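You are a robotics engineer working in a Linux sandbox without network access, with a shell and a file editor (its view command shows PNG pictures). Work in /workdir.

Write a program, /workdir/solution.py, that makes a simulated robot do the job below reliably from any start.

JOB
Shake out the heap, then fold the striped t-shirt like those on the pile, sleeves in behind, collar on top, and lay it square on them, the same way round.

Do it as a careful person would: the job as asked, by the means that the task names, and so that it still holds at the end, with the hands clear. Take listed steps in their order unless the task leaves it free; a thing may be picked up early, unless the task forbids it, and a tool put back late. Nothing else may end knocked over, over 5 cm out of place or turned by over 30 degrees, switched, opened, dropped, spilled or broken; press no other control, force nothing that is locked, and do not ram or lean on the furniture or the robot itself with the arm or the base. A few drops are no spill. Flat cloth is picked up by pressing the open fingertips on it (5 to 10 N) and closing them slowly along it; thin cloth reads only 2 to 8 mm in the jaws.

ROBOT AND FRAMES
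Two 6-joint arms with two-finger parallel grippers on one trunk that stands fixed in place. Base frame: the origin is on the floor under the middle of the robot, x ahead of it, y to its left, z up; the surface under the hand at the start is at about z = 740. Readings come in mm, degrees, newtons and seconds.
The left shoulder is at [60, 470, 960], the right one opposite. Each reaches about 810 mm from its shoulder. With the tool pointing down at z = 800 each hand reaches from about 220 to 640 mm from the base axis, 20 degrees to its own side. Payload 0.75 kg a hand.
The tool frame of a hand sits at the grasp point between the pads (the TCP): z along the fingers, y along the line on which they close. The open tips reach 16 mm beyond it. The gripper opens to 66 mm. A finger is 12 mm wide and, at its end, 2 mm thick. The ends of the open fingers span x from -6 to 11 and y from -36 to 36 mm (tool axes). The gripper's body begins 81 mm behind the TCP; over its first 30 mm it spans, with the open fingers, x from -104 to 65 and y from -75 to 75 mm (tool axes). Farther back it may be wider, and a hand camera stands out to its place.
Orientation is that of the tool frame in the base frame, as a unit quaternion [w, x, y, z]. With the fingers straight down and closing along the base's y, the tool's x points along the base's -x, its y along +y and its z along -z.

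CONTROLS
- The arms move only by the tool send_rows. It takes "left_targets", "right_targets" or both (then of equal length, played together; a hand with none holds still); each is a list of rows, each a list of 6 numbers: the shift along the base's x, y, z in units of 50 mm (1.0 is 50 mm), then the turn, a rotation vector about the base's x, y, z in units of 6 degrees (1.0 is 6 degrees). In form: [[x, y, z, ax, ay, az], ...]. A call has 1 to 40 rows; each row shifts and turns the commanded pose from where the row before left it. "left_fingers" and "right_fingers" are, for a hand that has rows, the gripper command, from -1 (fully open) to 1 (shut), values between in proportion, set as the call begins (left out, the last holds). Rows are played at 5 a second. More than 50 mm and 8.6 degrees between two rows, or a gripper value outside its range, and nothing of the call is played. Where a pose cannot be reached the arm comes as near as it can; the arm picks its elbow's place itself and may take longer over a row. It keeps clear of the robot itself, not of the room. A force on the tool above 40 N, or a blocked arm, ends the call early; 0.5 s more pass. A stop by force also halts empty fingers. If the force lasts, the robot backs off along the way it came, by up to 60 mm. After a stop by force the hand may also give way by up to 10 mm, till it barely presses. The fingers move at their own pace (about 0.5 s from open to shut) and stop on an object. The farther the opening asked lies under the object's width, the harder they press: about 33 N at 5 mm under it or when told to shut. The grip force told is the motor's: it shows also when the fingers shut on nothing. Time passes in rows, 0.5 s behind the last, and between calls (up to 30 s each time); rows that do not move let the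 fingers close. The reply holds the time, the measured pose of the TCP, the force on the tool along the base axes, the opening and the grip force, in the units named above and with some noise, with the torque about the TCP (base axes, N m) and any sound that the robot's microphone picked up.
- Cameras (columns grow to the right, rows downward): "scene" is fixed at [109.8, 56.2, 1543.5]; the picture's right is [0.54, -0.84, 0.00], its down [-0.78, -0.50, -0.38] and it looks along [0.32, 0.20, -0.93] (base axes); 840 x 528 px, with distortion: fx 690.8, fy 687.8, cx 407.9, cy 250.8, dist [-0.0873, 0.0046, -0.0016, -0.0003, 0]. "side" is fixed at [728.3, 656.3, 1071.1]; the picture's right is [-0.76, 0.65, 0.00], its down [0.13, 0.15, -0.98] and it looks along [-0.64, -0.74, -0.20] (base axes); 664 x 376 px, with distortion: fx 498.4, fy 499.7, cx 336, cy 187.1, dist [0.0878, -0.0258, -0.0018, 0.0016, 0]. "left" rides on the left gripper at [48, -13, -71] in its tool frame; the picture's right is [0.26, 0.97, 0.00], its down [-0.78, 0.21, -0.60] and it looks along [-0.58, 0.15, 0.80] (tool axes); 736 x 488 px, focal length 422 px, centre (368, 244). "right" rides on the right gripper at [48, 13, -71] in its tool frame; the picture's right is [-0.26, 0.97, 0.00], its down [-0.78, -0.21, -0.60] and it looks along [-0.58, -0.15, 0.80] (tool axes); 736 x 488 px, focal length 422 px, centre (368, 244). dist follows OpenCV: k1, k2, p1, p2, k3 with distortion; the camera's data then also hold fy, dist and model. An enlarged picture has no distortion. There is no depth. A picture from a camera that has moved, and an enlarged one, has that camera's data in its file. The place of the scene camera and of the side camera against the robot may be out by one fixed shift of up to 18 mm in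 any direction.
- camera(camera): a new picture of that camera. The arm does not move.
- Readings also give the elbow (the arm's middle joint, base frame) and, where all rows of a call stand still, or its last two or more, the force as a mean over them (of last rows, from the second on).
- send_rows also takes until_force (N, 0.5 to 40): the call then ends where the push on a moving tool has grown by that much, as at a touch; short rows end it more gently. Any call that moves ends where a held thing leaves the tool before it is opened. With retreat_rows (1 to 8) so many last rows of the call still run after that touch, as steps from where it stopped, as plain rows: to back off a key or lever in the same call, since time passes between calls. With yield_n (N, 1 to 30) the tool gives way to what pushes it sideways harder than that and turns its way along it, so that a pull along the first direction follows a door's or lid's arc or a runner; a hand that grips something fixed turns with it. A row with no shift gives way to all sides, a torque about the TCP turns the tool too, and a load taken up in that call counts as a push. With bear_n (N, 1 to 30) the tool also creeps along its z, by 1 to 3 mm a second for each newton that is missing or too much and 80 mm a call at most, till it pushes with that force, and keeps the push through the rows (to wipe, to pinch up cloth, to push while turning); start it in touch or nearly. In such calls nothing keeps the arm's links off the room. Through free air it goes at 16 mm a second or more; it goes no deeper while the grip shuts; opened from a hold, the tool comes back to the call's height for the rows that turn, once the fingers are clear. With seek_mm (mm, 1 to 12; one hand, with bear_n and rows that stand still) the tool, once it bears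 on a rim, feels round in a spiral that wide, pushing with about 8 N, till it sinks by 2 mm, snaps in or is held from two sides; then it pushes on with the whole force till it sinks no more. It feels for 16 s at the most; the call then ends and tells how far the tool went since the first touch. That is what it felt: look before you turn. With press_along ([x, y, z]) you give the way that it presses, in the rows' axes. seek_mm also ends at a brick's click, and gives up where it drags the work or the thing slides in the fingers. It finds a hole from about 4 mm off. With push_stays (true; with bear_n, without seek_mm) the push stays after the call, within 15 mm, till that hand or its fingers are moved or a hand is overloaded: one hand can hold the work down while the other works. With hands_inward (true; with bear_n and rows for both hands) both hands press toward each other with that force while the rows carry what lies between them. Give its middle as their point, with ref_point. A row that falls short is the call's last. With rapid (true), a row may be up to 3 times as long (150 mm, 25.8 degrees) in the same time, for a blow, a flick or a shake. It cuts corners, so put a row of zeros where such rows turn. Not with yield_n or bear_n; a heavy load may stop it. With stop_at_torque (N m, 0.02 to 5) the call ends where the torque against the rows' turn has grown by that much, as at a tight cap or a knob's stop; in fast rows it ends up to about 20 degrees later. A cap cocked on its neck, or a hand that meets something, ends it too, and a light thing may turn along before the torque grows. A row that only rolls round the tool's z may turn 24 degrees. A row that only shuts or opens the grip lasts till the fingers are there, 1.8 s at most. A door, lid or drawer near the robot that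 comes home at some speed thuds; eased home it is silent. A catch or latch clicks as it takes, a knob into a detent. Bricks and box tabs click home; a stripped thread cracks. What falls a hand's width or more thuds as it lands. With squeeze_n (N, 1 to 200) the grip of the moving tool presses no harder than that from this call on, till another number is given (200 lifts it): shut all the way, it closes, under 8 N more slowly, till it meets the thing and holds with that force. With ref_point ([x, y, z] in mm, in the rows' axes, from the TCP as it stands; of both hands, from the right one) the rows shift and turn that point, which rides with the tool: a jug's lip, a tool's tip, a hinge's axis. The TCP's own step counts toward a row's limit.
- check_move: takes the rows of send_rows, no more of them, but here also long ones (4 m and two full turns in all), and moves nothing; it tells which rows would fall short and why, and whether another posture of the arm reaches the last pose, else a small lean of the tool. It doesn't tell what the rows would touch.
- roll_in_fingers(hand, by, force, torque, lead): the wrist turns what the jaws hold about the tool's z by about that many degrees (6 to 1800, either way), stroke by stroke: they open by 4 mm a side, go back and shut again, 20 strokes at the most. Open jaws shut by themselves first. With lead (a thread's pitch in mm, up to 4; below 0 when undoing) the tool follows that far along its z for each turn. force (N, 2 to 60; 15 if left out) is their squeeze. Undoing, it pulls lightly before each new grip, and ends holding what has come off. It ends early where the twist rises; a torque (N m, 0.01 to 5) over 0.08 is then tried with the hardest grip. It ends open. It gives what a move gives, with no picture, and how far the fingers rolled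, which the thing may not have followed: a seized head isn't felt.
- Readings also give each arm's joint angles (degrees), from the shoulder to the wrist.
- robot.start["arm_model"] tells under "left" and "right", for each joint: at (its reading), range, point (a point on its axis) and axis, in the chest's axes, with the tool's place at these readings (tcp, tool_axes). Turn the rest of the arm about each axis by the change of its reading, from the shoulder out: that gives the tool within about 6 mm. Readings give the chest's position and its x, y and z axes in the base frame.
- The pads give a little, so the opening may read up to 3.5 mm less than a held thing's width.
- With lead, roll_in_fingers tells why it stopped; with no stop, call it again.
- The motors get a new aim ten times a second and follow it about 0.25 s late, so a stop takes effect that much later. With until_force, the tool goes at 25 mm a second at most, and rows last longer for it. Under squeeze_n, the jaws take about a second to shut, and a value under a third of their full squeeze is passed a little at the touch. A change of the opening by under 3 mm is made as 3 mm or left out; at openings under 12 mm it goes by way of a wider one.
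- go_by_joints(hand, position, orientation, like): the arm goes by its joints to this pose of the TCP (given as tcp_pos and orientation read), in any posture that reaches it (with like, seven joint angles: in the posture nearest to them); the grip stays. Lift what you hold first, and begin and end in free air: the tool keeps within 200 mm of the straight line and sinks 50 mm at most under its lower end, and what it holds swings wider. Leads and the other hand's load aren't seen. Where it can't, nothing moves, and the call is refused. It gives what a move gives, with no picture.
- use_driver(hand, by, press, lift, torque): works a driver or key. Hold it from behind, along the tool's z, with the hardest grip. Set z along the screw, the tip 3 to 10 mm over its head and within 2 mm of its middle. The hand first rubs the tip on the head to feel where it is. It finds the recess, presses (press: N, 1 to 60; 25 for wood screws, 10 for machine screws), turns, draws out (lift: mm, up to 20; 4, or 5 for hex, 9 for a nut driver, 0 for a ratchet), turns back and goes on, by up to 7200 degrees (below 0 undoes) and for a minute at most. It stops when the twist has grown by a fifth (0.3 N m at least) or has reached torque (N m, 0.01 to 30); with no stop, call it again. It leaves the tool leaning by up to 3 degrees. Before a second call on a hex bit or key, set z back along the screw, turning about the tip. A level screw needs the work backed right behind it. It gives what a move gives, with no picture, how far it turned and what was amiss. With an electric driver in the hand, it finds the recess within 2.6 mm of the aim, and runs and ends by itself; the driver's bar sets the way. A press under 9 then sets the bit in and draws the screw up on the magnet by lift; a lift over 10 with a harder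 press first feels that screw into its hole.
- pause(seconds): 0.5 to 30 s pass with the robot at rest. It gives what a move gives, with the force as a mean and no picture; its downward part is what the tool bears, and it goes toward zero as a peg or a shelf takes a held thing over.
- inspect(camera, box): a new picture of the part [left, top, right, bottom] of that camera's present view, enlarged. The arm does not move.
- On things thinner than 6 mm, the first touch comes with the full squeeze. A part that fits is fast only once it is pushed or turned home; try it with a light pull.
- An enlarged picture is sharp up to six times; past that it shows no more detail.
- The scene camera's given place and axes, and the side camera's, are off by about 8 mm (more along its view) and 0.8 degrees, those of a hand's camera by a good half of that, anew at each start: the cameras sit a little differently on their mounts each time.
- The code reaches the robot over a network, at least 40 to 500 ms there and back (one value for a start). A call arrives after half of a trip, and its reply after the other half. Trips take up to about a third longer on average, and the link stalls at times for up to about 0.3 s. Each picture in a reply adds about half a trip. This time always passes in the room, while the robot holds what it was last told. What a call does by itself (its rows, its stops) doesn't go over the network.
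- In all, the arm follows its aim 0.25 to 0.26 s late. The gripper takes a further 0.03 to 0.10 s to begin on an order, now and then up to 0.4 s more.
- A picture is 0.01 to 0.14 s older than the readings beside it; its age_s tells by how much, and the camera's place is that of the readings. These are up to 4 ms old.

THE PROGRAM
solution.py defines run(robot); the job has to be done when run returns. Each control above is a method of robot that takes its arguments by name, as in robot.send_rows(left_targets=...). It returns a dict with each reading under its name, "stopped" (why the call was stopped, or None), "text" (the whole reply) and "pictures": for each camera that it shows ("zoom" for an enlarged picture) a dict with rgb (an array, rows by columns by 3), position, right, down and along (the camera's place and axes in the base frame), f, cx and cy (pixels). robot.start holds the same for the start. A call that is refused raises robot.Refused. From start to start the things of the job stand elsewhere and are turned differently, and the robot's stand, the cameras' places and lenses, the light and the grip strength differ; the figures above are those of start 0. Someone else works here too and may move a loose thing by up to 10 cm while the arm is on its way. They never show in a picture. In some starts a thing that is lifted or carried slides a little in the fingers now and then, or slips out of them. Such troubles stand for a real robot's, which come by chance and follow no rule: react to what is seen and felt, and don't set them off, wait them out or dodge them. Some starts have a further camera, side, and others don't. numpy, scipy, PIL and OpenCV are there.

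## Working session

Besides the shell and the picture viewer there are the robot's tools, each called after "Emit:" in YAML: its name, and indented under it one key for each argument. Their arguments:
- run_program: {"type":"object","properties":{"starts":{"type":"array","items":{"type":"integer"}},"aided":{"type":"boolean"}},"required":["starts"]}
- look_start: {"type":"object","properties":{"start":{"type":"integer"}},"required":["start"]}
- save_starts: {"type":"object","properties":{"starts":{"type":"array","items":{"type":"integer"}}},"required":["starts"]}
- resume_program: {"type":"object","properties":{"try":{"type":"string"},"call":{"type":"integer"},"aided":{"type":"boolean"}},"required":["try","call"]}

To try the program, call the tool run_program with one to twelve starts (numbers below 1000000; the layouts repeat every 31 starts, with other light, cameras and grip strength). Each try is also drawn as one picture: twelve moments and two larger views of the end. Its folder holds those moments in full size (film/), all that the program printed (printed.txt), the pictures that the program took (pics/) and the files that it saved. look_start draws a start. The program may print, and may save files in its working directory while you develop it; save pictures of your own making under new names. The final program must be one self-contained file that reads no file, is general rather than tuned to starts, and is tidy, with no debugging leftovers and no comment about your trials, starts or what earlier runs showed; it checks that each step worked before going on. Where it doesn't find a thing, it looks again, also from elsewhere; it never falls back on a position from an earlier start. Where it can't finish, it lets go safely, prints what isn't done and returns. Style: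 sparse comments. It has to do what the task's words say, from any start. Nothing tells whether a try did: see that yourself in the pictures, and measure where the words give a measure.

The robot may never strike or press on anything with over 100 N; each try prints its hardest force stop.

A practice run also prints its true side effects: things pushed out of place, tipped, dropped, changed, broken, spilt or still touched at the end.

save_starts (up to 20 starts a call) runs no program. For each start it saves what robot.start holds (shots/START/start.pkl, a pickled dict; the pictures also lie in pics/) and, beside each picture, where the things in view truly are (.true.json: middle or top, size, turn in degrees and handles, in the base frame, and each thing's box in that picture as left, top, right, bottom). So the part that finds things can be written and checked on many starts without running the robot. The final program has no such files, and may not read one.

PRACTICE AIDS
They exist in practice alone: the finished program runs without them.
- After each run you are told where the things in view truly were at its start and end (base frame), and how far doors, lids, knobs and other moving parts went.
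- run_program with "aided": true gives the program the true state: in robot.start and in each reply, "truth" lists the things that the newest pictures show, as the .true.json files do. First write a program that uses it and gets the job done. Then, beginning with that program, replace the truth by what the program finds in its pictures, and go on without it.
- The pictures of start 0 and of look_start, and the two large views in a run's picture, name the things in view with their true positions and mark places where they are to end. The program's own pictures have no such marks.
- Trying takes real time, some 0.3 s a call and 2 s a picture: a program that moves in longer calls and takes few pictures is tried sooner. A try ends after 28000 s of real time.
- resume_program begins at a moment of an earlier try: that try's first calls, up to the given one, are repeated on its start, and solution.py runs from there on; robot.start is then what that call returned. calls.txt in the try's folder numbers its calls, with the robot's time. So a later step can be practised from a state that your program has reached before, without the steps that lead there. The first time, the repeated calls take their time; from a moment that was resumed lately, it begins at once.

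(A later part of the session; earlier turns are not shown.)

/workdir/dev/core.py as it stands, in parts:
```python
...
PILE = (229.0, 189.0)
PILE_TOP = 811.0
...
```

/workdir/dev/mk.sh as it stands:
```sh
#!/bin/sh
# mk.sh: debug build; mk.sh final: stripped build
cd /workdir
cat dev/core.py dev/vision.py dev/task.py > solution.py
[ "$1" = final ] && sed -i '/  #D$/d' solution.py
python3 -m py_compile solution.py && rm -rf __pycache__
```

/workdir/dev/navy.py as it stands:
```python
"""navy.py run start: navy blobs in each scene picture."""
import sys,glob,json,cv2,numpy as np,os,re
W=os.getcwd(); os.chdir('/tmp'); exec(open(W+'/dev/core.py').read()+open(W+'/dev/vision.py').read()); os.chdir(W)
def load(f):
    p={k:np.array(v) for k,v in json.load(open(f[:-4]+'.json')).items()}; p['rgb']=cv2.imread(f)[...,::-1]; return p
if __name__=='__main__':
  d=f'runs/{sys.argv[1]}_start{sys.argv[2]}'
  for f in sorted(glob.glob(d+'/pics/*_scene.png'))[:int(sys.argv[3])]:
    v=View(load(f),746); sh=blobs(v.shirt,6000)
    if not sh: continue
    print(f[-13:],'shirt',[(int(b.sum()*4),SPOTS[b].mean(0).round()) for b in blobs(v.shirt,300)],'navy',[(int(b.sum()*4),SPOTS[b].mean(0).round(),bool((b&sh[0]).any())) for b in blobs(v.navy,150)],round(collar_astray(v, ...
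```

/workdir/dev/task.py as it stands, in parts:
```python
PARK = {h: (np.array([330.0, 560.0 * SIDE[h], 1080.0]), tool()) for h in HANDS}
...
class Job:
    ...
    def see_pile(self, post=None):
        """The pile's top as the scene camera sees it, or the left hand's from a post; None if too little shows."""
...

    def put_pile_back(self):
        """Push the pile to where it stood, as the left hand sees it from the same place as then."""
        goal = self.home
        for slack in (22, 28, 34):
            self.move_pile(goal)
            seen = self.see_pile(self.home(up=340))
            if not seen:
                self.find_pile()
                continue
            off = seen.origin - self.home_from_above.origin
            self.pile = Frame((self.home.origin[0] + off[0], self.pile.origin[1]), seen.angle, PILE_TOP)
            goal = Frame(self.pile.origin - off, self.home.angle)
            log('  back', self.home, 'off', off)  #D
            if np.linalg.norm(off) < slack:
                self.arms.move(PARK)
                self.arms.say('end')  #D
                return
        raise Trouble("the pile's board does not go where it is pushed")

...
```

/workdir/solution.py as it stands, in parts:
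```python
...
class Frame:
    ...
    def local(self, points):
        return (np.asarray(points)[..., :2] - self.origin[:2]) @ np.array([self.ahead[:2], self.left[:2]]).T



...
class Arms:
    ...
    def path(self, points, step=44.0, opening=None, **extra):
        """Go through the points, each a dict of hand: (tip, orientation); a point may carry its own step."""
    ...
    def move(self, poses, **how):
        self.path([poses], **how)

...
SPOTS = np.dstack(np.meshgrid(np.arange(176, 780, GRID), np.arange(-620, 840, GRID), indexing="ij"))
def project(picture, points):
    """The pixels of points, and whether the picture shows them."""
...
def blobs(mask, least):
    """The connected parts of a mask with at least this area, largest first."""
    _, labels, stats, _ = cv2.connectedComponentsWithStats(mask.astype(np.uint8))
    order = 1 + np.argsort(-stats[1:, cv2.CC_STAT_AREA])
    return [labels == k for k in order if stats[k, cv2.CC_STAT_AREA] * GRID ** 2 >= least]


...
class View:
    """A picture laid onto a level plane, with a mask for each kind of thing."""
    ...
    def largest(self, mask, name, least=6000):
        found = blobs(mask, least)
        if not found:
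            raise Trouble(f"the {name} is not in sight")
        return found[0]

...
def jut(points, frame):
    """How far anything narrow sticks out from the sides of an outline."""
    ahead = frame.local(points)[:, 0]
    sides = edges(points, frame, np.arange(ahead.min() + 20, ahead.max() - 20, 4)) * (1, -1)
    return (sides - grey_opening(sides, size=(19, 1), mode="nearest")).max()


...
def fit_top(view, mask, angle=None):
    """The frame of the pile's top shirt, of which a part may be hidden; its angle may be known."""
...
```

Emit:
run_program:
  starts: [305,314,315,316,317,318,319,320,321,322,323,324]
  aided: false

```text
start 305: the program ran to its end; ended at 323 s after 130 calls; force stops 0; side effects: none; picture: runs/038_start305/film.png
truly, at the start (base frame, mm): striped t-shirt middle [454.0, 227.0, 772.0], its own corners (two of the hem, then the upper outer ends) [[377.0, 206.0, 741.0], [447.0, 229.0, 741.0], [522.0, 140.0, 741.0], [385.0, 291.0, 741.0]], the middle of its top edge [541.0, 221.0, 745.0], 20% lying open; yo-yo middle [240.0, -170.0, 755.0], turned 90.0 degrees; folded red t-shirt middle [361.0, 568.0, 801.0], turned -74.0 degrees; folded grey t-shirt middle [367.0, 566.0, 780.0], turned -74.0 degrees; folded yellow t-shirt middle [363.0, 568.0, 759.0], turned -75.0 degrees; t-shirt board middle [364.0, 568.0, 744.0], turned -74.0 degrees; green shorts middle [423.0, -269.0, 768.0], its own corners (two of the hem, then the upper outer ends) [[377.0, -252.0, 741.0], [404.0, -361.0, 741.0], [454.0, -322.0, 743.0], [471.0, -285.0, 741.0]], the middle of its top edge [543.0, -280.0, 756.0], 25% lying open; whistle middle [213.0, -291.0, 749.0], turned -98.0 degrees
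truly, at the end (base frame, mm): striped t-shirt middle [349.0, 570.0, 828.0], its own corners (two of the hem, then the upper outer ends) [[415.0, 599.0, 818.0], [421.0, 548.0, 822.0], [400.0, 575.0, 831.0], [381.0, 588.0, 824.0]], the middle of its top edge [450.0, 605.0, 813.0], 28% lying open; folded red t-shirt middle [357.0, 572.0, 801.0], turned -72.0 degrees; folded grey t-shirt middle [365.0, 571.0, 780.0], turned -70.0 degrees; folded yellow t-shirt middle [362.0, 576.0, 759.0], turned -72.0 degrees; t-shirt board middle [364.0, 572.0, 744.0], turned -70.0 degrees; green shorts middle [423.0, -269.0, 768.0], its own corners (two of the hem, then the upper outer ends) [[377.0, -252.0, 741.0], [404.0, -361.0, 741.0], [454.0, -322.0, 743.0], [471.0, -285.0, 741.0]], the middle of its top edge [543.0, -280.0, 756.0], 25% lying open

start 314: the program ran to its end; ended at 232 s after 101 calls; force stops 0; side effects: none; picture: runs/038_start314/film.png
truly, at the start (base frame, mm): striped t-shirt middle [432.0, 158.0, 772.0], its own corners (two of the hem, then the upper outer ends) [[355.0, 141.0, 741.0], [425.0, 160.0, 741.0], [497.0, 68.0, 741.0], [366.0, 225.0, 741.0]], the middle of its top edge [519.0, 149.0, 745.0], 20% lying open; folded red t-shirt middle [385.0, 489.0, 801.0], turned -106.0 degrees; folded grey t-shirt middle [386.0, 480.0, 780.0], turned -105.0 degrees; folded yellow t-shirt middle [388.0, 489.0, 759.0], turned -107.0 degrees; t-shirt board middle [388.0, 488.0, 744.0], turned -106.0 degrees; yo-yo middle [240.0, -270.0, 755.0], turned 90.0 degrees
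truly, at the end (base frame, mm): striped t-shirt middle [362.0, 492.0, 830.0], its own corners (two of the hem, then the upper outer ends) [[421.0, 485.0, 819.0], [414.0, 425.0, 819.0], [400.0, 508.0, 831.0], [414.0, 488.0, 838.0]], the middle of its top edge [475.0, 463.0, 820.0], 27% lying open; folded red t-shirt middle [377.0, 491.0, 801.0], turned -106.0 degrees; folded grey t-shirt middle [382.0, 483.0, 780.0], turned -104.0 degrees; folded yellow t-shirt middle [383.0, 492.0, 759.0], turned -106.0 degrees; t-shirt board middle [384.0, 491.0, 744.0], turned -104.0 degrees; green shorts middle [423.0, -369.0, 768.0], its own corners (two of the hem, then the upper outer ends) [[378.0, -352.0, 741.0], [404.0, -461.0, 741.0], [454.0, -422.0, 743.0], [471.0, -385.0, 741.0]], the middle of its top edge [543.0, -379.0, 756.0], 25% lying open

start 315: the program ran to its end; ended at 177 s after 82 calls; force stops 0; side effects: none; picture: runs/038_start315/film.png
truly, at the start (base frame, mm): striped t-shirt middle [445.0, -12.0, 772.0], its own corners (two of the hem, then the upper outer ends) [[366.0, -1.0, 741.0], [439.0, -8.0, 741.0], [474.0, -119.0, 741.0], [406.0, 74.0, 741.0]], the middle of its top edge [522.0, -51.0, 745.0], 20% lying open; folded red t-shirt middle [372.0, 438.0, 801.0], turned -95.0 degrees; folded grey t-shirt middle [375.0, 429.0, 780.0], turned -94.0 degrees; folded yellow t-shirt middle [375.0, 438.0, 759.0], turned -96.0 degrees; yo-yo middle [240.0, -320.0, 755.0], turned 90.0 degrees; t-shirt board middle [375.0, 437.0, 744.0], turned -95.0 degrees; green shorts middle [423.0, -419.0, 768.0], its own corners (two of the hem, then the upper outer ends) [[377.0, -402.0, 741.0], [404.0, -511.0, 741.0], [454.0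, -472.0, 743.0], [471.0, -435.0, 741.0]], the middle of its top edge [543.0, -430.0, 756.0], 25% lying open; whistle middle [213.0, -441.0, 749.0], turned -98.0 degrees
truly, at the end (base frame, mm): striped t-shirt middle [363.0, 444.0, 830.0], its own corners (two of the hem, then the upper outer ends) [[443.0, 450.0, 827.0], [426.0, 398.0, 815.0], [409.0, 362.0, 816.0], [380.0, 447.0, 840.0]], the middle of its top edge [478.0, 432.0, 813.0], 27% lying open; folded red t-shirt middle [375.0, 438.0, 801.0], turned -98.0 degrees; folded grey t-shirt middle [380.0, 430.0, 780.0], turned -96.0 degrees; folded yellow t-shirt middle [380.0, 439.0, 759.0], turned -98.0 degrees; t-shirt board middle [381.0, 438.0, 744.0], turned -96.0 degrees; green shorts middle [423.0, -419.0, 768.0], its own corners (two of the hem, then the upper outer ends) [[377.0, -402.0, 741.0], [404.0, -511.0, 741.0], [454.0, -472.0, 743.0], [471.0, -435.0, 741.0]], the middle of its top edge [543.0, -430.0, 756.0], 25% lying open; whistle middle [213.0, -441.0, 749.0], turned -98.0 degrees; yo-yo middle [240.0, -320.0, 755.0], turned 90.0 degrees

start 316: the program ran to its end; ended at 809 s after 398 calls; force stops 1, the hardest at 40 N; side effects: none; picture: runs/038_start316/film.png
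truly, at the start (base frame, mm): striped t-shirt middle [483.0, -6.0, 772.0], its own corners (two of the hem, then the upper outer ends) [[404.0, -3.0, 741.0], [477.0, -2.0, 741.0], [522.0, -109.0, 741.0], [436.0, 76.0, 741.0]], the middle of its top edge [564.0, -37.0, 745.0], 21% lying open; yo-yo middle [240.0, -320.0, 755.0], turned 90.0 degrees; green shorts middle [423.0, -419.0, 768.0], its own corners (two of the hem, then the upper outer ends) [[377.0, -402.0, 741.0], [404.0, -511.0, 741.0], [454.0, -472.0, 743.0], [471.0, -435.0, 741.0]], the middle of its top edge [543.0, -430.0, 756.0], 25% lying open; folded red t-shirt middle [387.0, 466.0, 801.0], turned -73.0 degrees; whistle middle [213.0, -441.0, 749.0], turned -98.0 degrees; folded grey t-shirt middle [393.0, 464.0, 780.0], turned -72.0 degrees
truly, at the end (base frame, mm): striped t-shirt middle [381.0, 458.0, 829.0], its own corners (two of the hem, then the upper outer ends) [[428.0, 469.0, 821.0], [418.0, 439.0, 825.0], [441.0, 478.0, 820.0], [401.0, 474.0, 836.0]], the middle of its top edge [498.0, 504.0, 816.0], 28% lying open; folded red t-shirt middle [395.0, 465.0, 801.0], turned -74.0 degrees; folded grey t-shirt middle [403.0, 466.0, 780.0], turned -72.0 degrees; folded yellow t-shirt middle [400.0, 470.0, 759.0], turned -73.0 degrees; green shorts middle [423.0, -419.0, 768.0], its own corners (two of the hem, then the upper outer ends) [[377.0, -402.0, 741.0], [404.0, -511.0, 741.0], [454.0, -472.0, 743.0], [471.0, -435.0, 741.0]], the middle of its top edge [543.0, -430.0, 756.0], 25% lying open; t-shirt board middle [404.0, 463.0, 744.0], turned -72.0 degrees; whistle middle [213.0, -441.0, 749.0], turned -98.0 degrees; yo-yo middle [240.0, -320.0, 755.0], turned 90.0 degrees
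stack: a move was cut short (stopped in row 9 (right hand): the force on the tool passed its limit at 40 N (the readings are from after the stop); the commanded pose is now the measured one)
stack: the shirt is not folded to a straight strip
spread: the hem does not lie open
spread: the collar does not lie at the far end
spread: the hem does not lie open
shake_out: a move was cut short (stopped in row 14 (right hand): the arm was blocked (arm near the robot's body); the commanded pose is now the measured one)
shake_out: a move was cut short (stopped in row 16 (left hand): the arm was blocked (arm near the robot's body); the commanded pose is now the measured one)
shake_out: a move was cut short (stopped in row 3 (left hand): the held thing left the tool; the commanded pose is now the measured one)
shake_out: a move was cut short (stopped in row 14 (right hand): the arm was blocked (arm near the robot's body); the commanded pose is now the measured one)
shake_out: a move was cut short (stopped in row 14 (right hand): the arm was blocked (arm near the robot's body); the commanded pose is now the measured one)
shake_out: a move was cut short (stopped in row 16 (left hand): the arm was blocked (arm near the robot's body); the commanded pose is now the measured one)
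spread: the hem's corners are still folded under

start 317: the program ran to its end; ended at 254 s after 104 calls; force stops 0; side effects: none; picture: runs/038_start317/film.png
truly, at the start (base frame, mm): striped t-shirt middle [498.0, -82.0, 772.0], its own corners (two of the hem, then the upper outer ends) [[419.0, -89.0, 741.0], [491.0, -78.0, 741.0], [551.0, -178.0, 741.0], [440.0, -7.0, 741.0]], the middle of its top edge [582.0, -101.0, 745.0], 20% lying open; folded red t-shirt middle [373.0, 262.0, 801.0], turned -90.0 degrees; folded grey t-shirt middle [379.0, 259.0, 780.0], turned -89.0 degrees; folded yellow t-shirt middle [376.0, 263.0, 759.0], turned -90.0 degrees; t-shirt board middle [376.0, 262.0, 744.0], turned -90.0 degrees; yo-yo middle [290.0, -470.0, 755.0], turned 90.0 degrees; green shorts middle [473.0, -569.0, 768.0], its own corners (two of the hem, then the upper outer ends) [[427.0, -552.0, 741.0], [454.0, -661.0, 741.0], [504.0, -622.0, 743.0], [521.0, -585.0, 741.0]], the middle of its top edge [593.0, -580.0, 756.0], 25% lying open
truly, at the end (base frame, mm): striped t-shirt middle [361.0, 277.0, 831.0], its own corners (two of the hem, then the upper outer ends) [[405.0, 320.0, 839.0], [416.0, 242.0, 814.0], [427.0, 253.0, 828.0], [409.0, 278.0, 828.0]], the middle of its top edge [481.0, 284.0, 812.0], 28% lying open; green shorts middle [473.0, -569.0, 768.0], its own corners (two of the hem, then the upper outer ends) [[427.0, -552.0, 741.0], [454.0, -661.0, 741.0], [504.0, -622.0, 743.0], [521.0, -585.0, 741.0]], the middle of its top edge [593.0, -580.0, 756.0], 25% lying open; folded red t-shirt middle [365.0, 277.0, 801.0], turned -83.0 degrees; folded grey t-shirt middle [373.0, 276.0, 780.0], turned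 -83.0 degrees; folded yellow t-shirt middle [369.0, 275.0, 759.0], turned -85.0 degrees; t-shirt board middle [371.0, 277.0, 744.0], turned -84.0 degrees

start 318: the program ran to its end; ended at 204 s after 81 calls; force stops 0; side effects: none; picture: runs/038_start318/film.png
truly, at the start (base frame, mm): striped t-shirt middle [454.0, 79.0, 772.0], its own corners (two of the hem, then the upper outer ends) [[376.0, 64.0, 741.0], [447.0, 81.0, 741.0], [515.0, -13.0, 741.0], [390.0, 148.0, 741.0]], the middle of its top edge [540.0, 66.0, 745.0], 20% lying open; yo-yo middle [240.0, -320.0, 755.0], turned 90.0 degrees; folded red t-shirt middle [320.0, 440.0, 801.0], turned -88.0 degrees; folded grey t-shirt middle [327.0, 438.0, 780.0], turned -87.0 degrees; folded yellow t-shirt middle [323.0, 440.0, 759.0], turned -89.0 degrees; t-shirt board middle [323.0, 439.0, 744.0], turned -88.0 degrees; green shorts middle [423.0, -419.0, 768.0], its own corners (two of the hem, then the upper outer ends) [[377.0, -402.0, 741.0], [404.0, -511.0, 741.0], [454.0, -472.0, 743.0], [471.0, -435.0, 741.0]], the middle of its top edge [543.0, -430.0, 756.0], 25% lying open
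truly, at the end (base frame, mm): striped t-shirt middle [293.0, 439.0, 831.0], its own corners (two of the hem, then the upper outer ends) [[374.0, 438.0, 823.0], [329.0, 394.0, 828.0], [363.0, 442.0, 825.0], [331.0, 444.0, 842.0]], the middle of its top edge [406.0, 440.0, 824.0], 25% lying open; folded red t-shirt middle [314.0, 441.0, 801.0], turned -89.0 degrees; folded grey t-shirt middle [322.0, 439.0, 780.0], turned -87.0 degrees; folded yellow t-shirt middle [318.0, 442.0, 759.0], turned -89.0 degrees; t-shirt board middle [319.0, 442.0, 744.0], turned -88.0 degrees; green shorts middle [423.0, -419.0, 768.0], its own corners (two of the hem, then the upper outer ends) [[377.0, -402.0, 741.0], [404.0, -511.0, 741.0], [454.0, -472.0, 743.0], [471.0, -435.0, 741.0]], the middle of its top edge [543.0, -430.0, 756.0], 25% lying open; whistle middle [213.0, -441.0, 749.0], turned -98.0 degrees; yo-yo middle [240.0, -320.0, 755.0], turned 90.0 degrees

start 319: the program ran to its end; ended at 215 s after 94 calls; force stops 0; side effects: none; picture: runs/038_start319/film.png
truly, at the start (base frame, mm): striped t-shirt middle [412.0, 65.0, 772.0], its own corners (two of the hem, then the upper outer ends) [[333.0, 72.0, 741.0], [406.0, 70.0, 741.0], [447.0, -40.0, 741.0], [369.0, 149.0, 741.0]], the middle of its top edge [492.0, 30.0, 745.0], 20% lying open; yo-yo middle [240.0, -320.0, 755.0], turned 90.0 degrees; folded red t-shirt middle [342.0, 409.0, 801.0], turned -99.0 degrees; folded grey t-shirt middle [345.0, 398.0, 780.0], turned -98.0 degrees; green shorts middle [423.0, -419.0, 768.0], its own corners (two of the hem, then the upper outer ends) [[378.0, -402.0, 741.0], [404.0, -511.0, 741.0], [454.0, -472.0, 743.0], [471.0, -435.0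, 741.0]], the middle of its top edge [543.0, -429.0, 756.0], 25% lying open; folded yellow t-shirt middle [345.0, 409.0, 759.0], turned -100.0 degrees; t-shirt board middle [346.0, 408.0, 744.0], turned -99.0 degrees; whistle middle [213.0, -441.0, 749.0], turned -98.0 degrees
truly, at the end (base frame, mm): striped t-shirt middle [329.0, 407.0, 831.0], its own corners (two of the hem, then the upper outer ends) [[390.0, 424.0, 813.0], [363.0, 393.0, 813.0], [346.0, 331.0, 821.0], [393.0, 416.0, 813.0]], the middle of its top edge [451.0, 363.0, 813.0], 28% lying open; folded red t-shirt middle [354.0, 403.0, 801.0], turned -102.0 degrees; folded grey t-shirt middle [357.0, 391.0, 780.0], turned -102.0 degrees; green shorts middle [423.0, -419.0, 768.0], its own corners (two of the hem, then the upper outer ends) [[378.0, -402.0, 741.0], [404.0, -511.0, 741.0], [454.0, -472.0, 743.0], [471.0, -435.0, 741.0]], the middle of its top edge [543.0, -429.0, 756.0], 25% lying open; folded yellow t-shirt middle [358.0, 402.0, 759.0], turned -103.0 degrees; t-shirt board middle [359.0, 403.0, 744.0], turned -102.0 degrees; whistle middle [213.0, -441.0, 749.0], turned -98.0 degrees; yo-yo middle [240.0, -320.0, 755.0], turned 90.0 degrees

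start 320: the program ran to its end; ended at 246 s after 104 calls; force stops 0; side effects: none; picture: runs/038_start320/film.png
truly, at the start (base frame, mm): striped t-shirt middle [376.0, 78.0, 772.0], its own corners (two of the hem, then the upper outer ends) [[297.0, 77.0, 741.0], [370.0, 82.0, 741.0], [422.0, -22.0, 741.0], [324.0, 157.0, 741.0]], the middle of its top edge [459.0, 52.0, 745.0], 20% lying open; folded red t-shirt middle [379.0, 439.0, 801.0], turned -78.0 degrees; folded grey t-shirt middle [386.0, 441.0, 780.0], turned -78.0 degrees; folded yellow t-shirt middle [382.0, 440.0, 759.0], turned -79.0 degrees; yo-yo middle [240.0, -320.0, 755.0], turned 90.0 degrees; t-shirt board middle [383.0, 439.0, 744.0], turned -78.0 degrees; green shorts middle [423.0, -419.0, 768.0], its own corners (two of the hem, then the upper outer ends) [[377.0, -402.0, 741.0], [404.0, -511.0, 741.0], [454.0, -472.0, 743.0], [471.0, -435.0, 741.0]], the middle of its top edge [543.0, -430.0, 756.0], 25% lying open
truly, at the end (base frame, mm): striped t-shirt middle [382.0, 434.0, 829.0], its own corners (two of the hem, then the upper outer ends) [[453.0, 447.0, 830.0], [452.0, 389.0, 833.0], [433.0, 415.0, 823.0], [427.0, 449.0, 833.0]], the middle of its top edge [502.0, 468.0, 814.0], 28% lying open; folded red t-shirt middle [396.0, 437.0, 801.0], turned -77.0 degrees; folded grey t-shirt middle [405.0, 440.0, 780.0], turned -76.0 degrees; folded yellow t-shirt middle [401.0, 440.0, 759.0], turned -77.0 degrees; green shorts middle [423.0, -419.0, 768.0], its own corners (two of the hem, then the upper outer ends) [[377.0, -402.0, 741.0], [404.0, -511.0, 741.0], [454.0, -472.0, 743.0], [471.0, -435.0, 741.0]], the middle of its top edge [543.0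, -430.0, 756.0], 25% lying open; t-shirt board middle [404.0, 439.0, 744.0], turned -76.0 degrees; whistle middle [213.0, -441.0, 749.0], turned -98.0 degrees; yo-yo middle [240.0, -320.0, 755.0], turned 90.0 degrees

start 321: the program ran to its end; ended at 319 s after 157 calls; force stops 4, the hardest at 40 N; side effects: none; picture: runs/038_start321/film.png
truly, at the start (base frame, mm): striped t-shirt middle [429.0, 143.0, 772.0], its own corners (two of the hem, then the upper outer ends) [[355.0, 171.0, 741.0], [425.0, 149.0, 741.0], [435.0, 33.0, 741.0], [410.0, 236.0, 741.0]], the middle of its top edge [497.0, 89.0, 745.0], 21% lying open; yo-yo middle [240.0, -170.0, 755.0], turned 90.0 degrees; folded red t-shirt middle [325.0, 598.0, 801.0], turned -94.0 degrees; green shorts middle [423.0, -269.0, 768.0], its own corners (two of the hem, then the upper outer ends) [[377.0, -252.0, 741.0], [404.0, -361.0, 741.0], [454.0, -322.0, 743.0], [471.0, -285.0, 741.0]], the middle of its top edge [543.0, -280.0, 756.0], 25% lying open; folded grey t-shirt middle [328.0, 590.0, 780.0], turned -94.0 degrees; folded yellow t-shirt middle [327.0, 598.0, 759.0], turned -95.0 degrees; t-shirt board middle [328.0, 597.0, 744.0], turned -95.0 degrees
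truly, at the end (base frame, mm): striped t-shirt middle [309.0, 584.0, 832.0], its own corners (two of the hem, then the upper outer ends) [[382.0, 582.0, 832.0], [381.0, 545.0, 823.0], [368.0, 543.0, 825.0], [337.0, 567.0, 849.0]], the middle of its top edge [418.0, 578.0, 822.0], 25% lying open; folded red t-shirt middle [324.0, 588.0, 801.0], turned -92.0 degrees; folded grey t-shirt middle [333.0, 585.0, 780.0], turned -90.0 degrees; folded yellow t-shirt middle [331.0, 590.0, 759.0], turned -91.0 degrees; t-shirt board middle [332.0, 585.0, 744.0], turned -90.0 degrees; green shorts middle [423.0, -269.0, 768.0], its own corners (two of the hem, then the upper outer ends) [[377.0, -252.0, 741.0], [404.0, -361.0, 741.0], [454.0, -322.0, 743.0], [471.0, -285.0, 741.0]], the middle of its top edge [543.0, -280.0, 756.0], 25% lying open
put_pile_back: a move was cut short (stopped in row 11 (left hand): the force on the tool passed its limit at 40 N (the readings are from after the stop); the commanded pose is now the measured one)
put_pile_back: a move was cut short (stopped in row 11 (left hand): the force on the tool passed its limit at 40 N (the readings are from after the stop); the commanded pose is now the measured one)
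put_pile_back: a move was cut short (stopped in row 10 (left hand): the force on the tool passed its limit at 40 N (the readings are from after the stop); the commanded pose is now the measured one)
put_pile_back: a move was cut short (stopped in row 11 (left hand): the force on the tool passed its limit at 40 N (the readings are from after the stop); the commanded pose is now the measured one)

start 322: the program ran to its end; ended at 232 s after 100 calls; force stops 0; side effects: none; picture: runs/038_start322/film.png
truly, at the start (base frame, mm): striped t-shirt middle [440.0, -25.0, 772.0], its own corners (two of the hem, then the upper outer ends) [[369.0, -61.0, 741.0], [432.0, -24.0, 741.0], [525.0, -95.0, 741.0], [359.0, 23.0, 741.0]], the middle of its top edge [526.0, -12.0, 745.0], 20% lying open; folded red t-shirt middle [361.0, 337.0, 801.0], turned -114.0 degrees; folded grey t-shirt middle [361.0, 333.0, 780.0], turned -114.0 degrees; folded yellow t-shirt middle [364.0, 336.0, 759.0], turned -115.0 degrees; t-shirt board middle [364.0, 334.0, 744.0], turned -114.0 degrees; yo-yo middle [240.0, -420.0, 755.0], turned 90.0 degrees; green shorts middle [423.0, -519.0, 768.0], its own corners (two of the hem, then the upper outer ends) [[378.0, -502.0, 741.0], [404.0, -611.0, 741.0], [454.0, -572.0, 743.0], [471.0, -535.0, 741.0]], the middle of its top edge [543.0, -529.0, 756.0], 25% lying open
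truly, at the end (base frame, mm): striped t-shirt middle [357.0, 337.0, 830.0], its own corners (two of the hem, then the upper outer ends) [[413.0, 312.0, 821.0], [397.0, 263.0, 829.0], [387.0, 318.0, 833.0], [391.0, 344.0, 839.0]], the middle of its top edge [465.0, 291.0, 814.0], 27% lying open; green shorts middle [423.0, -519.0, 768.0], its own corners (two of the hem, then the upper outer ends) [[378.0, -502.0, 741.0], [404.0, -611.0, 741.0], [454.0, -572.0, 743.0], [471.0, -535.0, 741.0]], the middle of its top edge [543.0, -529.0, 756.0], 25% lying open; whistle middle [213.0, -541.0, 749.0], turned -98.0 degrees; folded red t-shirt middle [359.0, 332.0, 801.0], turned -112.0 degrees; yo-yo middle [240.0, -420.0, 755.0], turned 90.0 degrees; folded grey t-shirt middle [359.0, 327.0, 780.0], turned -112.0 degrees; folded yellow t-shirt middle [361.0, 330.0, 759.0], turned -113.0 degrees; t-shirt board middle [361.0, 332.0, 744.0], turned -112.0 degrees

start 323: the program ran to its end; ended at 289 s after 114 calls; force stops 0; side effects: none; picture: runs/038_start323/film.png
truly, at the start (base frame, mm): striped t-shirt middle [441.0, 90.0, 772.0], its own corners (two of the hem, then the upper outer ends) [[362.0, 100.0, 741.0], [435.0, 94.0, 741.0], [471.0, -17.0, 741.0], [401.0, 175.0, 741.0]], the middle of its top edge [519.0, 52.0, 745.0], 21% lying open; yo-yo middle [240.0, -320.0, 755.0], turned 90.0 degrees; folded red t-shirt middle [358.0, 419.0, 801.0], turned -79.0 degrees; folded grey t-shirt middle [364.0, 421.0, 780.0], turned -78.0 degrees; folded yellow t-shirt middle [360.0, 420.0, 759.0], turned -79.0 degrees; t-shirt board middle [361.0, 419.0, 744.0], turned -79.0 degrees; green shorts middle [423.0, -419.0, 768.0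], its own corners (two of the hem, then the upper outer ends) [[377.0, -402.0, 741.0], [404.0, -511.0, 741.0], [454.0, -472.0, 743.0], [471.0, -435.0, 741.0]], the middle of its top edge [543.0, -430.0, 756.0], 25% lying open
truly, at the end (base frame, mm): striped t-shirt middle [354.0, 407.0, 828.0], its own corners (two of the hem, then the upper outer ends) [[444.0, 406.0, 822.0], [460.0, 347.0, 820.0], [401.0, 354.0, 835.0], [386.0, 398.0, 827.0]], the middle of its top edge [455.0, 415.0, 828.0], 26% lying open; folded red t-shirt middle [354.0, 410.0, 801.0], turned -88.0 degrees; folded grey t-shirt middle [363.0, 411.0, 780.0], turned -86.0 degrees; folded yellow t-shirt middle [359.0, 413.0, 759.0], turned -88.0 degrees; green shorts middle [423.0, -419.0, 768.0], its own corners (two of the hem, then the upper outer ends) [[377.0, -402.0, 741.0], [404.0, -511.0, 741.0], [454.0, -472.0, 743.0], [471.0, -435.0, 741.0]], the middle of its top edge [543.0, -430.0, 756.0], 25% lying open; t-shirt board middle [359.0, 413.0, 744.0], turned -87.0 degrees; whistle middle [213.0, -441.0, 749.0], turned -98.0 degrees; yo-yo middle [240.0, -320.0, 755.0], turned 90.0 degrees

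start 324: the program ran to its end; ended at 301 s after 108 calls; force stops 0; side effects: none; picture: runs/038_start324/film.png
truly, at the start (base frame, mm): striped t-shirt middle [441.0, 166.0, 772.0], its own corners (two of the hem, then the upper outer ends) [[369.0, 132.0, 741.0], [434.0, 167.0, 741.0], [524.0, 93.0, 741.0], [362.0, 217.0, 741.0]], the middle of its top edge [528.0, 176.0, 745.0], 20% lying open; yo-yo middle [240.0, -220.0, 755.0], turned 90.0 degrees; green shorts middle [423.0, -319.0, 768.0], its own corners (two of the hem, then the upper outer ends) [[378.0, -302.0, 741.0], [404.0, -411.0, 741.0], [454.0, -372.0, 743.0], [471.0, -335.0, 741.0]], the middle of its top edge [543.0, -329.0, 756.0], 25% lying open; folded red t-shirt middle [328.0, 558.0, 801.0], turned -97.0 degrees; folded grey t-shirt middle [331.0, 548.0, 780.0], turned -97.0 degrees; folded yellow t-shirt middle [331.0, 558.0, 759.0], turned -98.0 degrees; t-shirt board middle [331.0, 557.0, 744.0], turned -97.0 degrees
truly, at the end (base frame, mm): striped t-shirt middle [311.0, 567.0, 829.0], its own corners (two of the hem, then the upper outer ends) [[369.0, 553.0, 814.0], [348.0, 510.0, 815.0], [360.0, 555.0, 825.0], [353.0, 571.0, 831.0]], the middle of its top edge [434.0, 551.0, 813.0], 27% lying open; folded red t-shirt middle [328.0, 566.0, 801.0], turned -102.0 degrees; folded grey t-shirt middle [334.0, 556.0, 780.0], turned -99.0 degrees; folded yellow t-shirt middle [334.0, 568.0, 759.0], turned -100.0 degrees; t-shirt board middle [334.0, 567.0, 744.0], turned -99.0 degrees; green shorts middle [423.0, -319.0, 768.0], its own corners (two of the hem, then the upper outer ends) [[378.0, -302.0, 741.0], [404.0, -411.0, 741.0], [454.0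, -372.0, 743.0], [471.0, -335.0, 741.0]], the middle of its top edge [543.0, -329.0, 756.0], 25% lying open
```

```bash
cd /workdir; cp solution.py dev/solution_038.py; cp dev/task.py dev/task_038.py; python3 dev/topf.py 038; python3 - <<'E'
import sys; sys.path.insert(0,'dev')
from navy import *
for d in sorted(glob.glob('runs/038_*')):
    f=[f for f in sorted(glob.glob(d+'/pics/*_left.png')) if json.load(open(f[:-4]+'.json'))['position'][2]>1230 and '/000_' not in f][-1]
    v=View(load(f),823); m=v.largest(v.shirt,'s'); fr=fit_top(v,m)
    print(d[-3:],'jut %.0f'%jut(SPOTS[m],fr),'collar width %.0f'%np.ptp(np.percentile(fr.local(SPOTS[blobs(v.navy,400)[0]])[:,1],[2,98])),end='; ')
E
python3 dev/seq.py 038 316
```

```text
038_start305 1 angle 2 size [220. 201.] bare [0. 0.] [0. 0.] collar 6
038_start314 1 angle -1 size [226. 194.] bare [0. 0.] [0. 0.] collar 1
038_start315 1 angle 0 size [236. 192.] bare [0. 0.] [0. 0.] collar 4
038_start316 1 angle -2 size [225. 190.] bare [0. 0.] [0. 0.] collar 12
038_start317 1 angle 10 size [222. 199.] bare [0. 0.] [0. 0.] collar -12
038_start318 1 angle -0 size [221. 180.] bare [0. 0.] [0. 0.] collar 7
038_start319 1 angle -2 size [238. 190.] bare [0. 0.] [0. 0.] collar -15
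038_start320 1 angle -4 size [228. 182.] bare [0. 0.] [0. 0.] collar 11
038_start321 1 angle 2 size [216. 183.] bare [0. 0.] [5. 0.] collar -8
038_start322 1 angle -1 size [219. 181.] bare [ 0. -2.] [0. 0.] collar -8
038_start323 1 angle -10 size [225. 205.] bare [0. 0.] [0. 0.] collar 5
038_start324 1 angle -4 size [253. 191.] bare [0. 0.] [0. 0.] collar 11
305 jut 10 collar width 99; 314 jut 6 collar width 102; 315 jut 10 collar width 106; 316 jut 7 collar width 95; 317 jut 8 collar width 104; 318 jut 8 collar width 97; 319 jut 11 collar width 86; 320 jut 5 collar width 106; 321 jut 6 collar width 85; 322 jut 9 collar width 98; 323 jut 10 collar width 109; 324 jut 7 collar width 113; 
```

View /workdir/view/m.jpg

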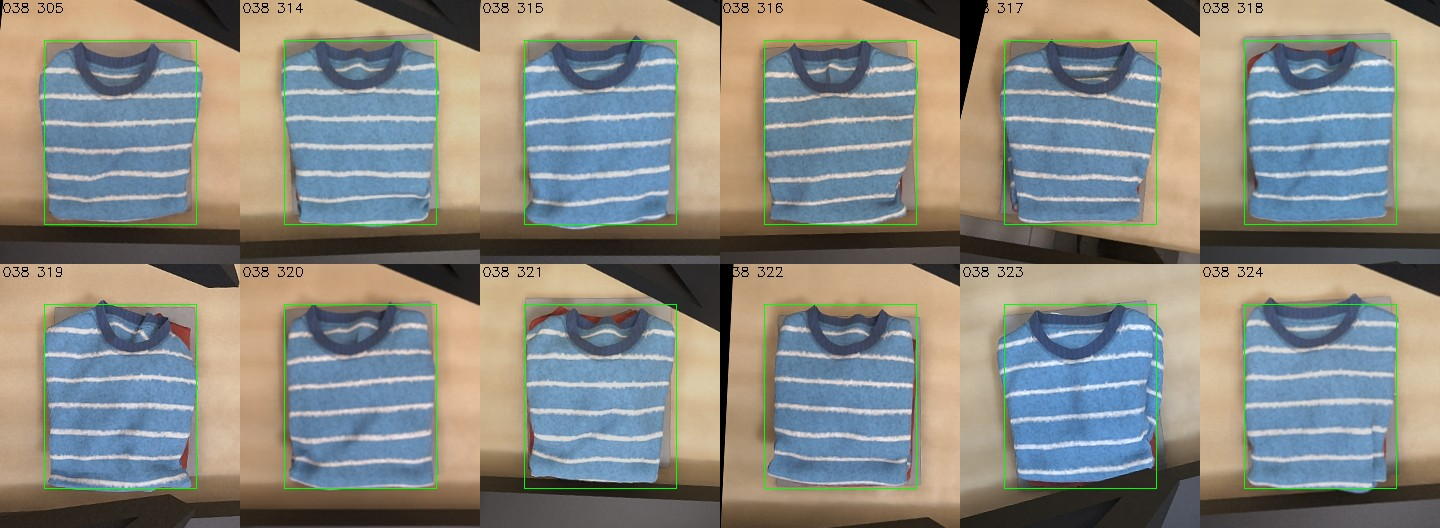

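View /workdir/view/s.jpg

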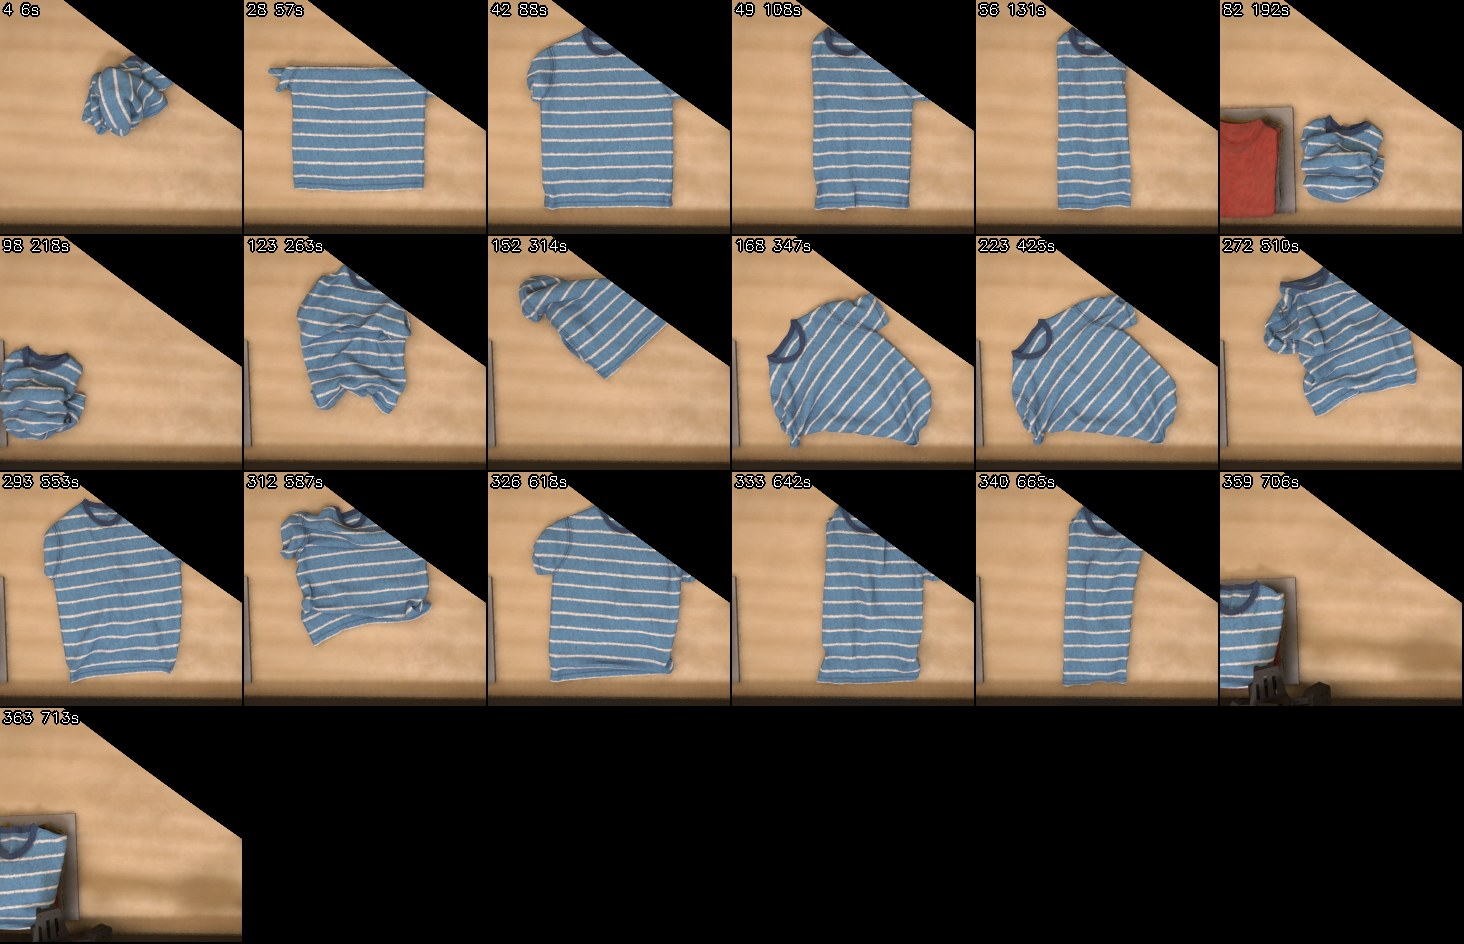

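```bash
cd /workdir; ls runs/038_start321 runs/038_start321/film; python3 - <<'E'
import cv2,numpy as np,glob
t=[]
for s in range(314,325):
    im=cv2.imread(f'runs/038_start{s}/film.png'); 
    if s==314: print(im.shape)
E
sed -n '/^9[0-9] /,$p' runs/038_start321/calls.txt | awk '{printf "%s:%s:%s ",$1,$2,substr($4,1,4)}'; echo; sed -n '/^6[5-9] /,/^83 /p' runs/038_start316/calls.txt | awk '{printf "%s:%s:%s ",$1,$2,substr($4,1,4)}'
```

```text
runs/038_start321:
calls.txt
film
film.png
pics
printed.txt
solution.py

runs/038_start321/film:
00_0s.png
01_18s.png
02_40s.png
03_61s.png
04_83s.png
05_105s.png
06_129s.png
07_146s.png
08_189s.png
09_225s.png
10_276s.png
11_319s.png
(1000, 1280, 3)
90:194.2:go_b 91:195.0:send 92:195.0:came 93:196.7:send 94:200.5:send 95:203.1:send 96:204.0:send 97:205.8:send 98:206.6:send 99:209.3:send 100:210.1:send 101:210.9:go_b 102:211.6:go_b 103:212.4:send 104:212.4:came 105:214.5:send 106:218.7:send 107:221.6:send 108:225.4:send 109:226.2:go_b 110:228.9:send 111:229.0:came 112:231.8:send 113:235.6:send 114:238.2:send 115:239.1:send 116:240.9:send 117:241.7:send 118:244.4:send 119:245.2:send 120:245.9:go_b 121:246.7:go_b 122:247.5:send 123:247.5:came 124:249.6:send 125:253.8:send 126:256.7:send 127:260.5:send 128:261.3:go_b 129:264.0:send 130:264.1:came 131:266.9:send 132:270.7:send 133:273.3:send 134:274.2:send 135:276.0:send 136:276.8:send 137:279.5:send 138:280.3:send 139:281.1:go_b 140:281.8:go_b 141:282.6:send 142:282.6:came 143:284.7:send 144:288.9:send 145:291.8:send 146:295.6:send 147:296.4:go_b 148:299.1:send 149:299.2:came 150:302.0:send 151:306.0:send 152:309.0:send 153:312.8:send 154:313.5:go_b 155:316.3:send 156:316.3:came 157:319.2:send 
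65:150.5:go_b 66:152.1:send 67:152.3:came 68:153.3:send 69:153.7:came 70:158.6:send 71:164.3:send 72:166.7:send 73:173.2:send 74:178.8:send 75:180.5:send 76:182.2:send 77:185.4:send 78:188.7:send 79:189.6:go_b 80:190.4:go_b 81:191.3:send 82:191.5:came 83:192.7:send 
```

View /workdir/runs/038_start321/film.png

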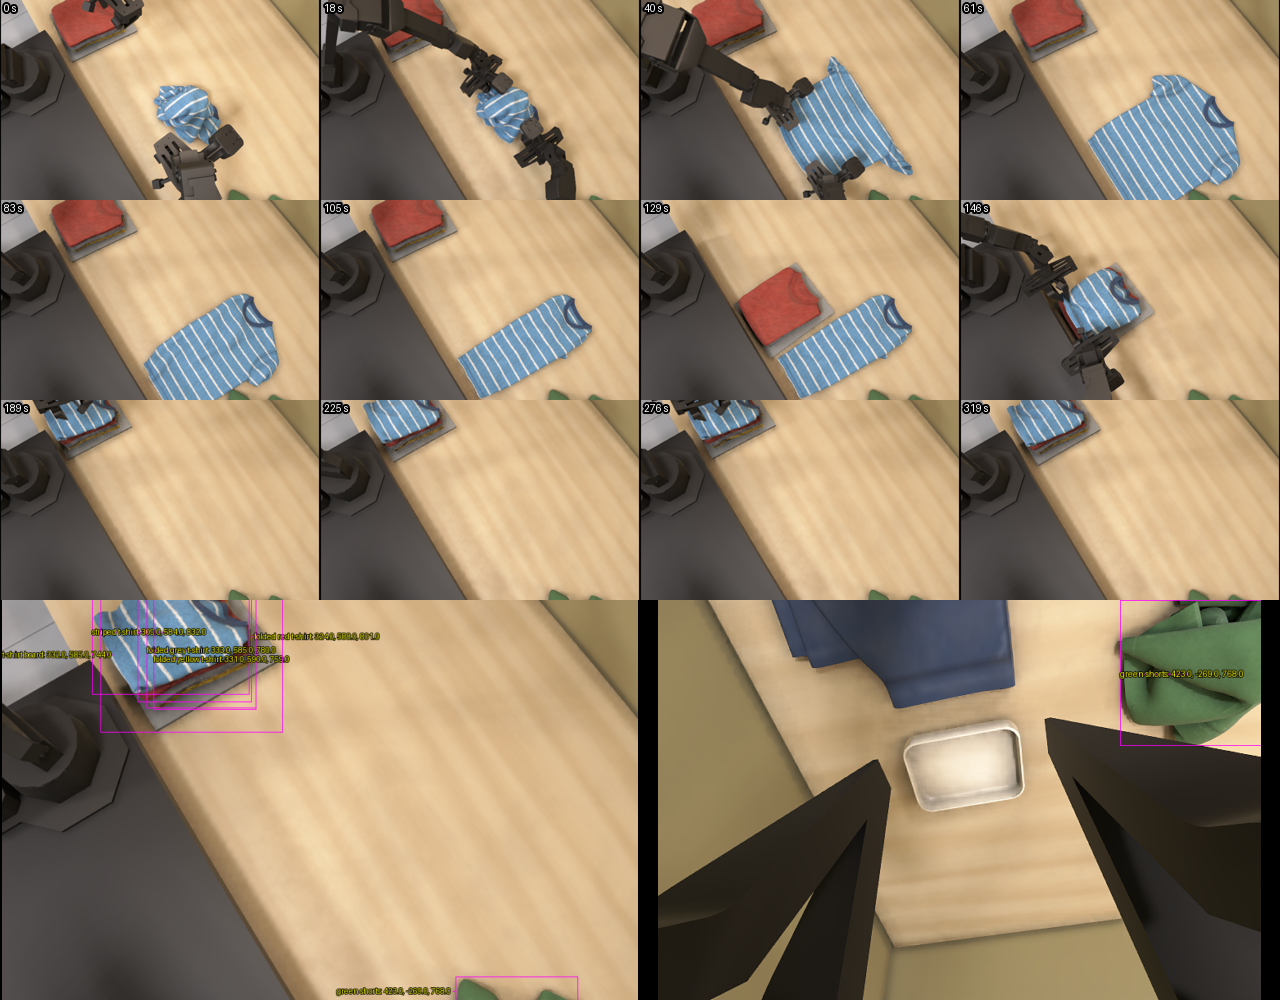

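```bash
cd /workdir; python3 - <<'E' | sed 's/np.float64//g'
import sys; sys.path.insert(0,'dev')
from navy import *
for d in ('runs/038_start321','runs/035_start290'):
  print(d)
  calls=[l.split() for l in open(d+'/calls.txt') if re.match(r'\s*\d+ ',l)]
  T=dict(zip([f for f in sorted(glob.glob(d+'/pics/*.png')) if '/000_' not in f],[(int(c[0]),float(c[1])) for c in calls if c[3]=='camera']))
  for f,t in T.items():
    p=load(f)
    if 'right' in f or 'left' in f and p['position'][2]<1100: continue
    red=t[1]<130
    if 30<t[1]<160: continue
    v=View(p,PILE_TOP+(-5 if red else 15)); tops=blobs(v.red if red else v.shirt,0.35*PILE[0]*PILE[1])
    print(t,f[-9:-4],p['position'].round(),fit_top(v,tops[0]) if tops else None, int(tops[0].sum()*4) if tops else 0)
E
grep -h -A0 "  back" runs/03[0-6]*/log.txt | python3 -c "
import sys,re,numpy as np
o=np.array([[float(x) for x in re.search(r'off \[(.*)\]',l).group(1).split()][:2] for l in sys.stdin]); print(len(o),o.mean(0).round(),o.std(0).round(),np.sort(np.hypot(*o.T))[-8:].round())"
```

```text
runs/038_start321
(4, 4.8) scene [ 248.   68. 1592.] (327,614 @-5.7) 32052
(6, 5.7) scene [ 248.   68. 1592.] (327,614 @-5.6) 32044
(80, 176.2) _left [ 332.  600. 1147.] (299,613 @-0.7) 33668
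(92, 195.0) scene [ 248.   68. 1592.] (308,636 @-6.8) 27316
(104, 212.4) scene [ 248.   68. 1592.] (314,654 @-7.3) 23332
(111, 229.0) _left [ 337.  607. 1141.] (309,610 @-0.2) 33388
(123, 247.5) scene [ 248.   68. 1592.] (319,632 @-6.9) 26800
(130, 264.1) _left [ 337.  607. 1141.] (312,615 @-0.8) 33444
(142, 282.6) scene [ 248.   68. 1592.] (322,632 @-6.6) 26468
(149, 299.2) _left [ 337.  607. 1140.] (314,613 @-0.7) 33616
(156, 316.3) _left [ 339.  607. 1141.] (315,592 @0.3) 33232
runs/035_start290
(4, 4.8) scene [ 307.  158. 1590.] (312,613 @-3.3) 22948
(6, 5.8) scene [ 307.  158. 1590.] (312,613 @-3.2) 22960
(80, 173.8) _left [ 315.  600. 1147.] (297,613 @11.2) 34300
(92, 193.0) scene [ 307.  158. 1590.] (289,636 @1.0) 15152
(104, 211.2) scene [ 307.  158. 1590.] None 0
(106, 214.1) _left [ 380.  520. 1150.] None 0
(108, 215.9) _left [ 387.  342. 1137.] None 0
(110, 218.3) _left [ 380.  679. 1145.] (310,673 @2.5) 24944
(112, 219.4) _left [ 316.  679. 1139.] (298,654 @7.8) 33732
(119, 236.9) _left [ 321.  605. 1140.] (302,625 @-0.2) 33860
(131, 268.5) _left [ 322.  607. 1141.] (338,597 @9.7) 33032Traceback (most recent call last):
  File "<string>", line 3, in <module>
    o=np.array([[float(x) for x in re.search(r'off \[(.*)\]',l).group(1).split()][:2] for l in sys.stdin]); print(len(o),o.mean(0).round(),o.std(0).round(),np.sort(np.hypot(*o.T))[-8:].round())
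                                   ^^^^^^^^^^^^^^^^^^^^^^^^^^^^^^^^^^
AttributeError: 'NoneType' object has no attribute 'group'
```

```bash
cd /workdir; python3 - <<'E'
p='dev/task.py'; s=open(p).read()
a='''    def put_pile_back(self):
        """Push the pile to where it stood, as the left hand sees it from the same place as then."""
        goal = self.home
'''
b='''    def near_home(self):
        seen, home = self.see_pile(self.home(up=340)), self.home_from_above
        self.arms.move(PARK)
        return seen and np.linalg.norm(seen.origin - home.origin) < 34 and abs(seen.angle - home.angle) < 18

    def put_pile_back(self):
        """Push the pile to where it stood, as the left hand sees it from the same place as then."""
        if not self.pile and self.near_home():  # a push that was cut short may have been enough
            return
        goal = self.home
'''
assert s.count(a)==1; open(p,'w').write(s.replace(a,b))
E
dev/mk.sh; python3 dev/fake2.py 4 26 2>&1 | cut -c1-160 | head -4; dev/mk.sh final; diff dev/solution_038.py solution.py; awk 'length>130' solution.py | wc -l
python3 - <<'E'
import sys; sys.path.insert(0,'dev')
from navy import *
t=[]
for s in (319,321,323,324):
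    d=f'runs/038_start{s}'
    f=[f for f in sorted(glob.glob(d+'/pics/*_left.png'))][-1]; p=load(f); v=View(p,826); fr=fit_top(v,v.largest(v.shirt,'s'))
    A,B=np.meshgrid(np.arange(150,-150,-.75),np.arange(135,-135,-.75),indexing='ij'); X=fr.origin+A[...,None]*fr.ahead+B[...,None]*fr.left; X[...,2]=826
    u,w,_=project(p,X); im=cv2.remap(cv2.imread(f),u.astype('f4'),w.astype('f4'),cv2.INTER_CUBIC); cv2.putText(im,str(s),(2,14),0,.5,(0,0,0),1); t.append(im)
    print(s,np.ptp(fr.local(SPOTS[v.largest(v.shirt,'s')]),axis=0))
cv2.imwrite('view/m.jpg',np.hstack(t))
E
```

```text
4 calls 91 t 225 (388,488 @-16.0) [(375,440 @4.8), (352,216 @-1.9), (380,450 @-3.4), (394,482 @-10.2), (392,545 @-10.9), (369,492 @-10.6)]
26 calls 89 t 213 (364,568 @16.0) [(376,514 @-4.3), (349,230 @5.3), (368,512 @1.7), (364,565 @19.5)]
932a933,937
>     def near_home(self):
>         seen, home = self.see_pile(self.home(up=340)), self.home_from_above
>         self.arms.move(PARK)
>         return seen and np.linalg.norm(seen.origin - home.origin) < 34 and abs(seen.angle - home.angle) < 18
> 
934a940,941
>         if not self.pile and self.near_home():  # a push that was cut short may have been enough
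>             return
0
319 [230. 191.]
321 [210. 180.]
323 [214. 199.]
324 [243. 193.]
```

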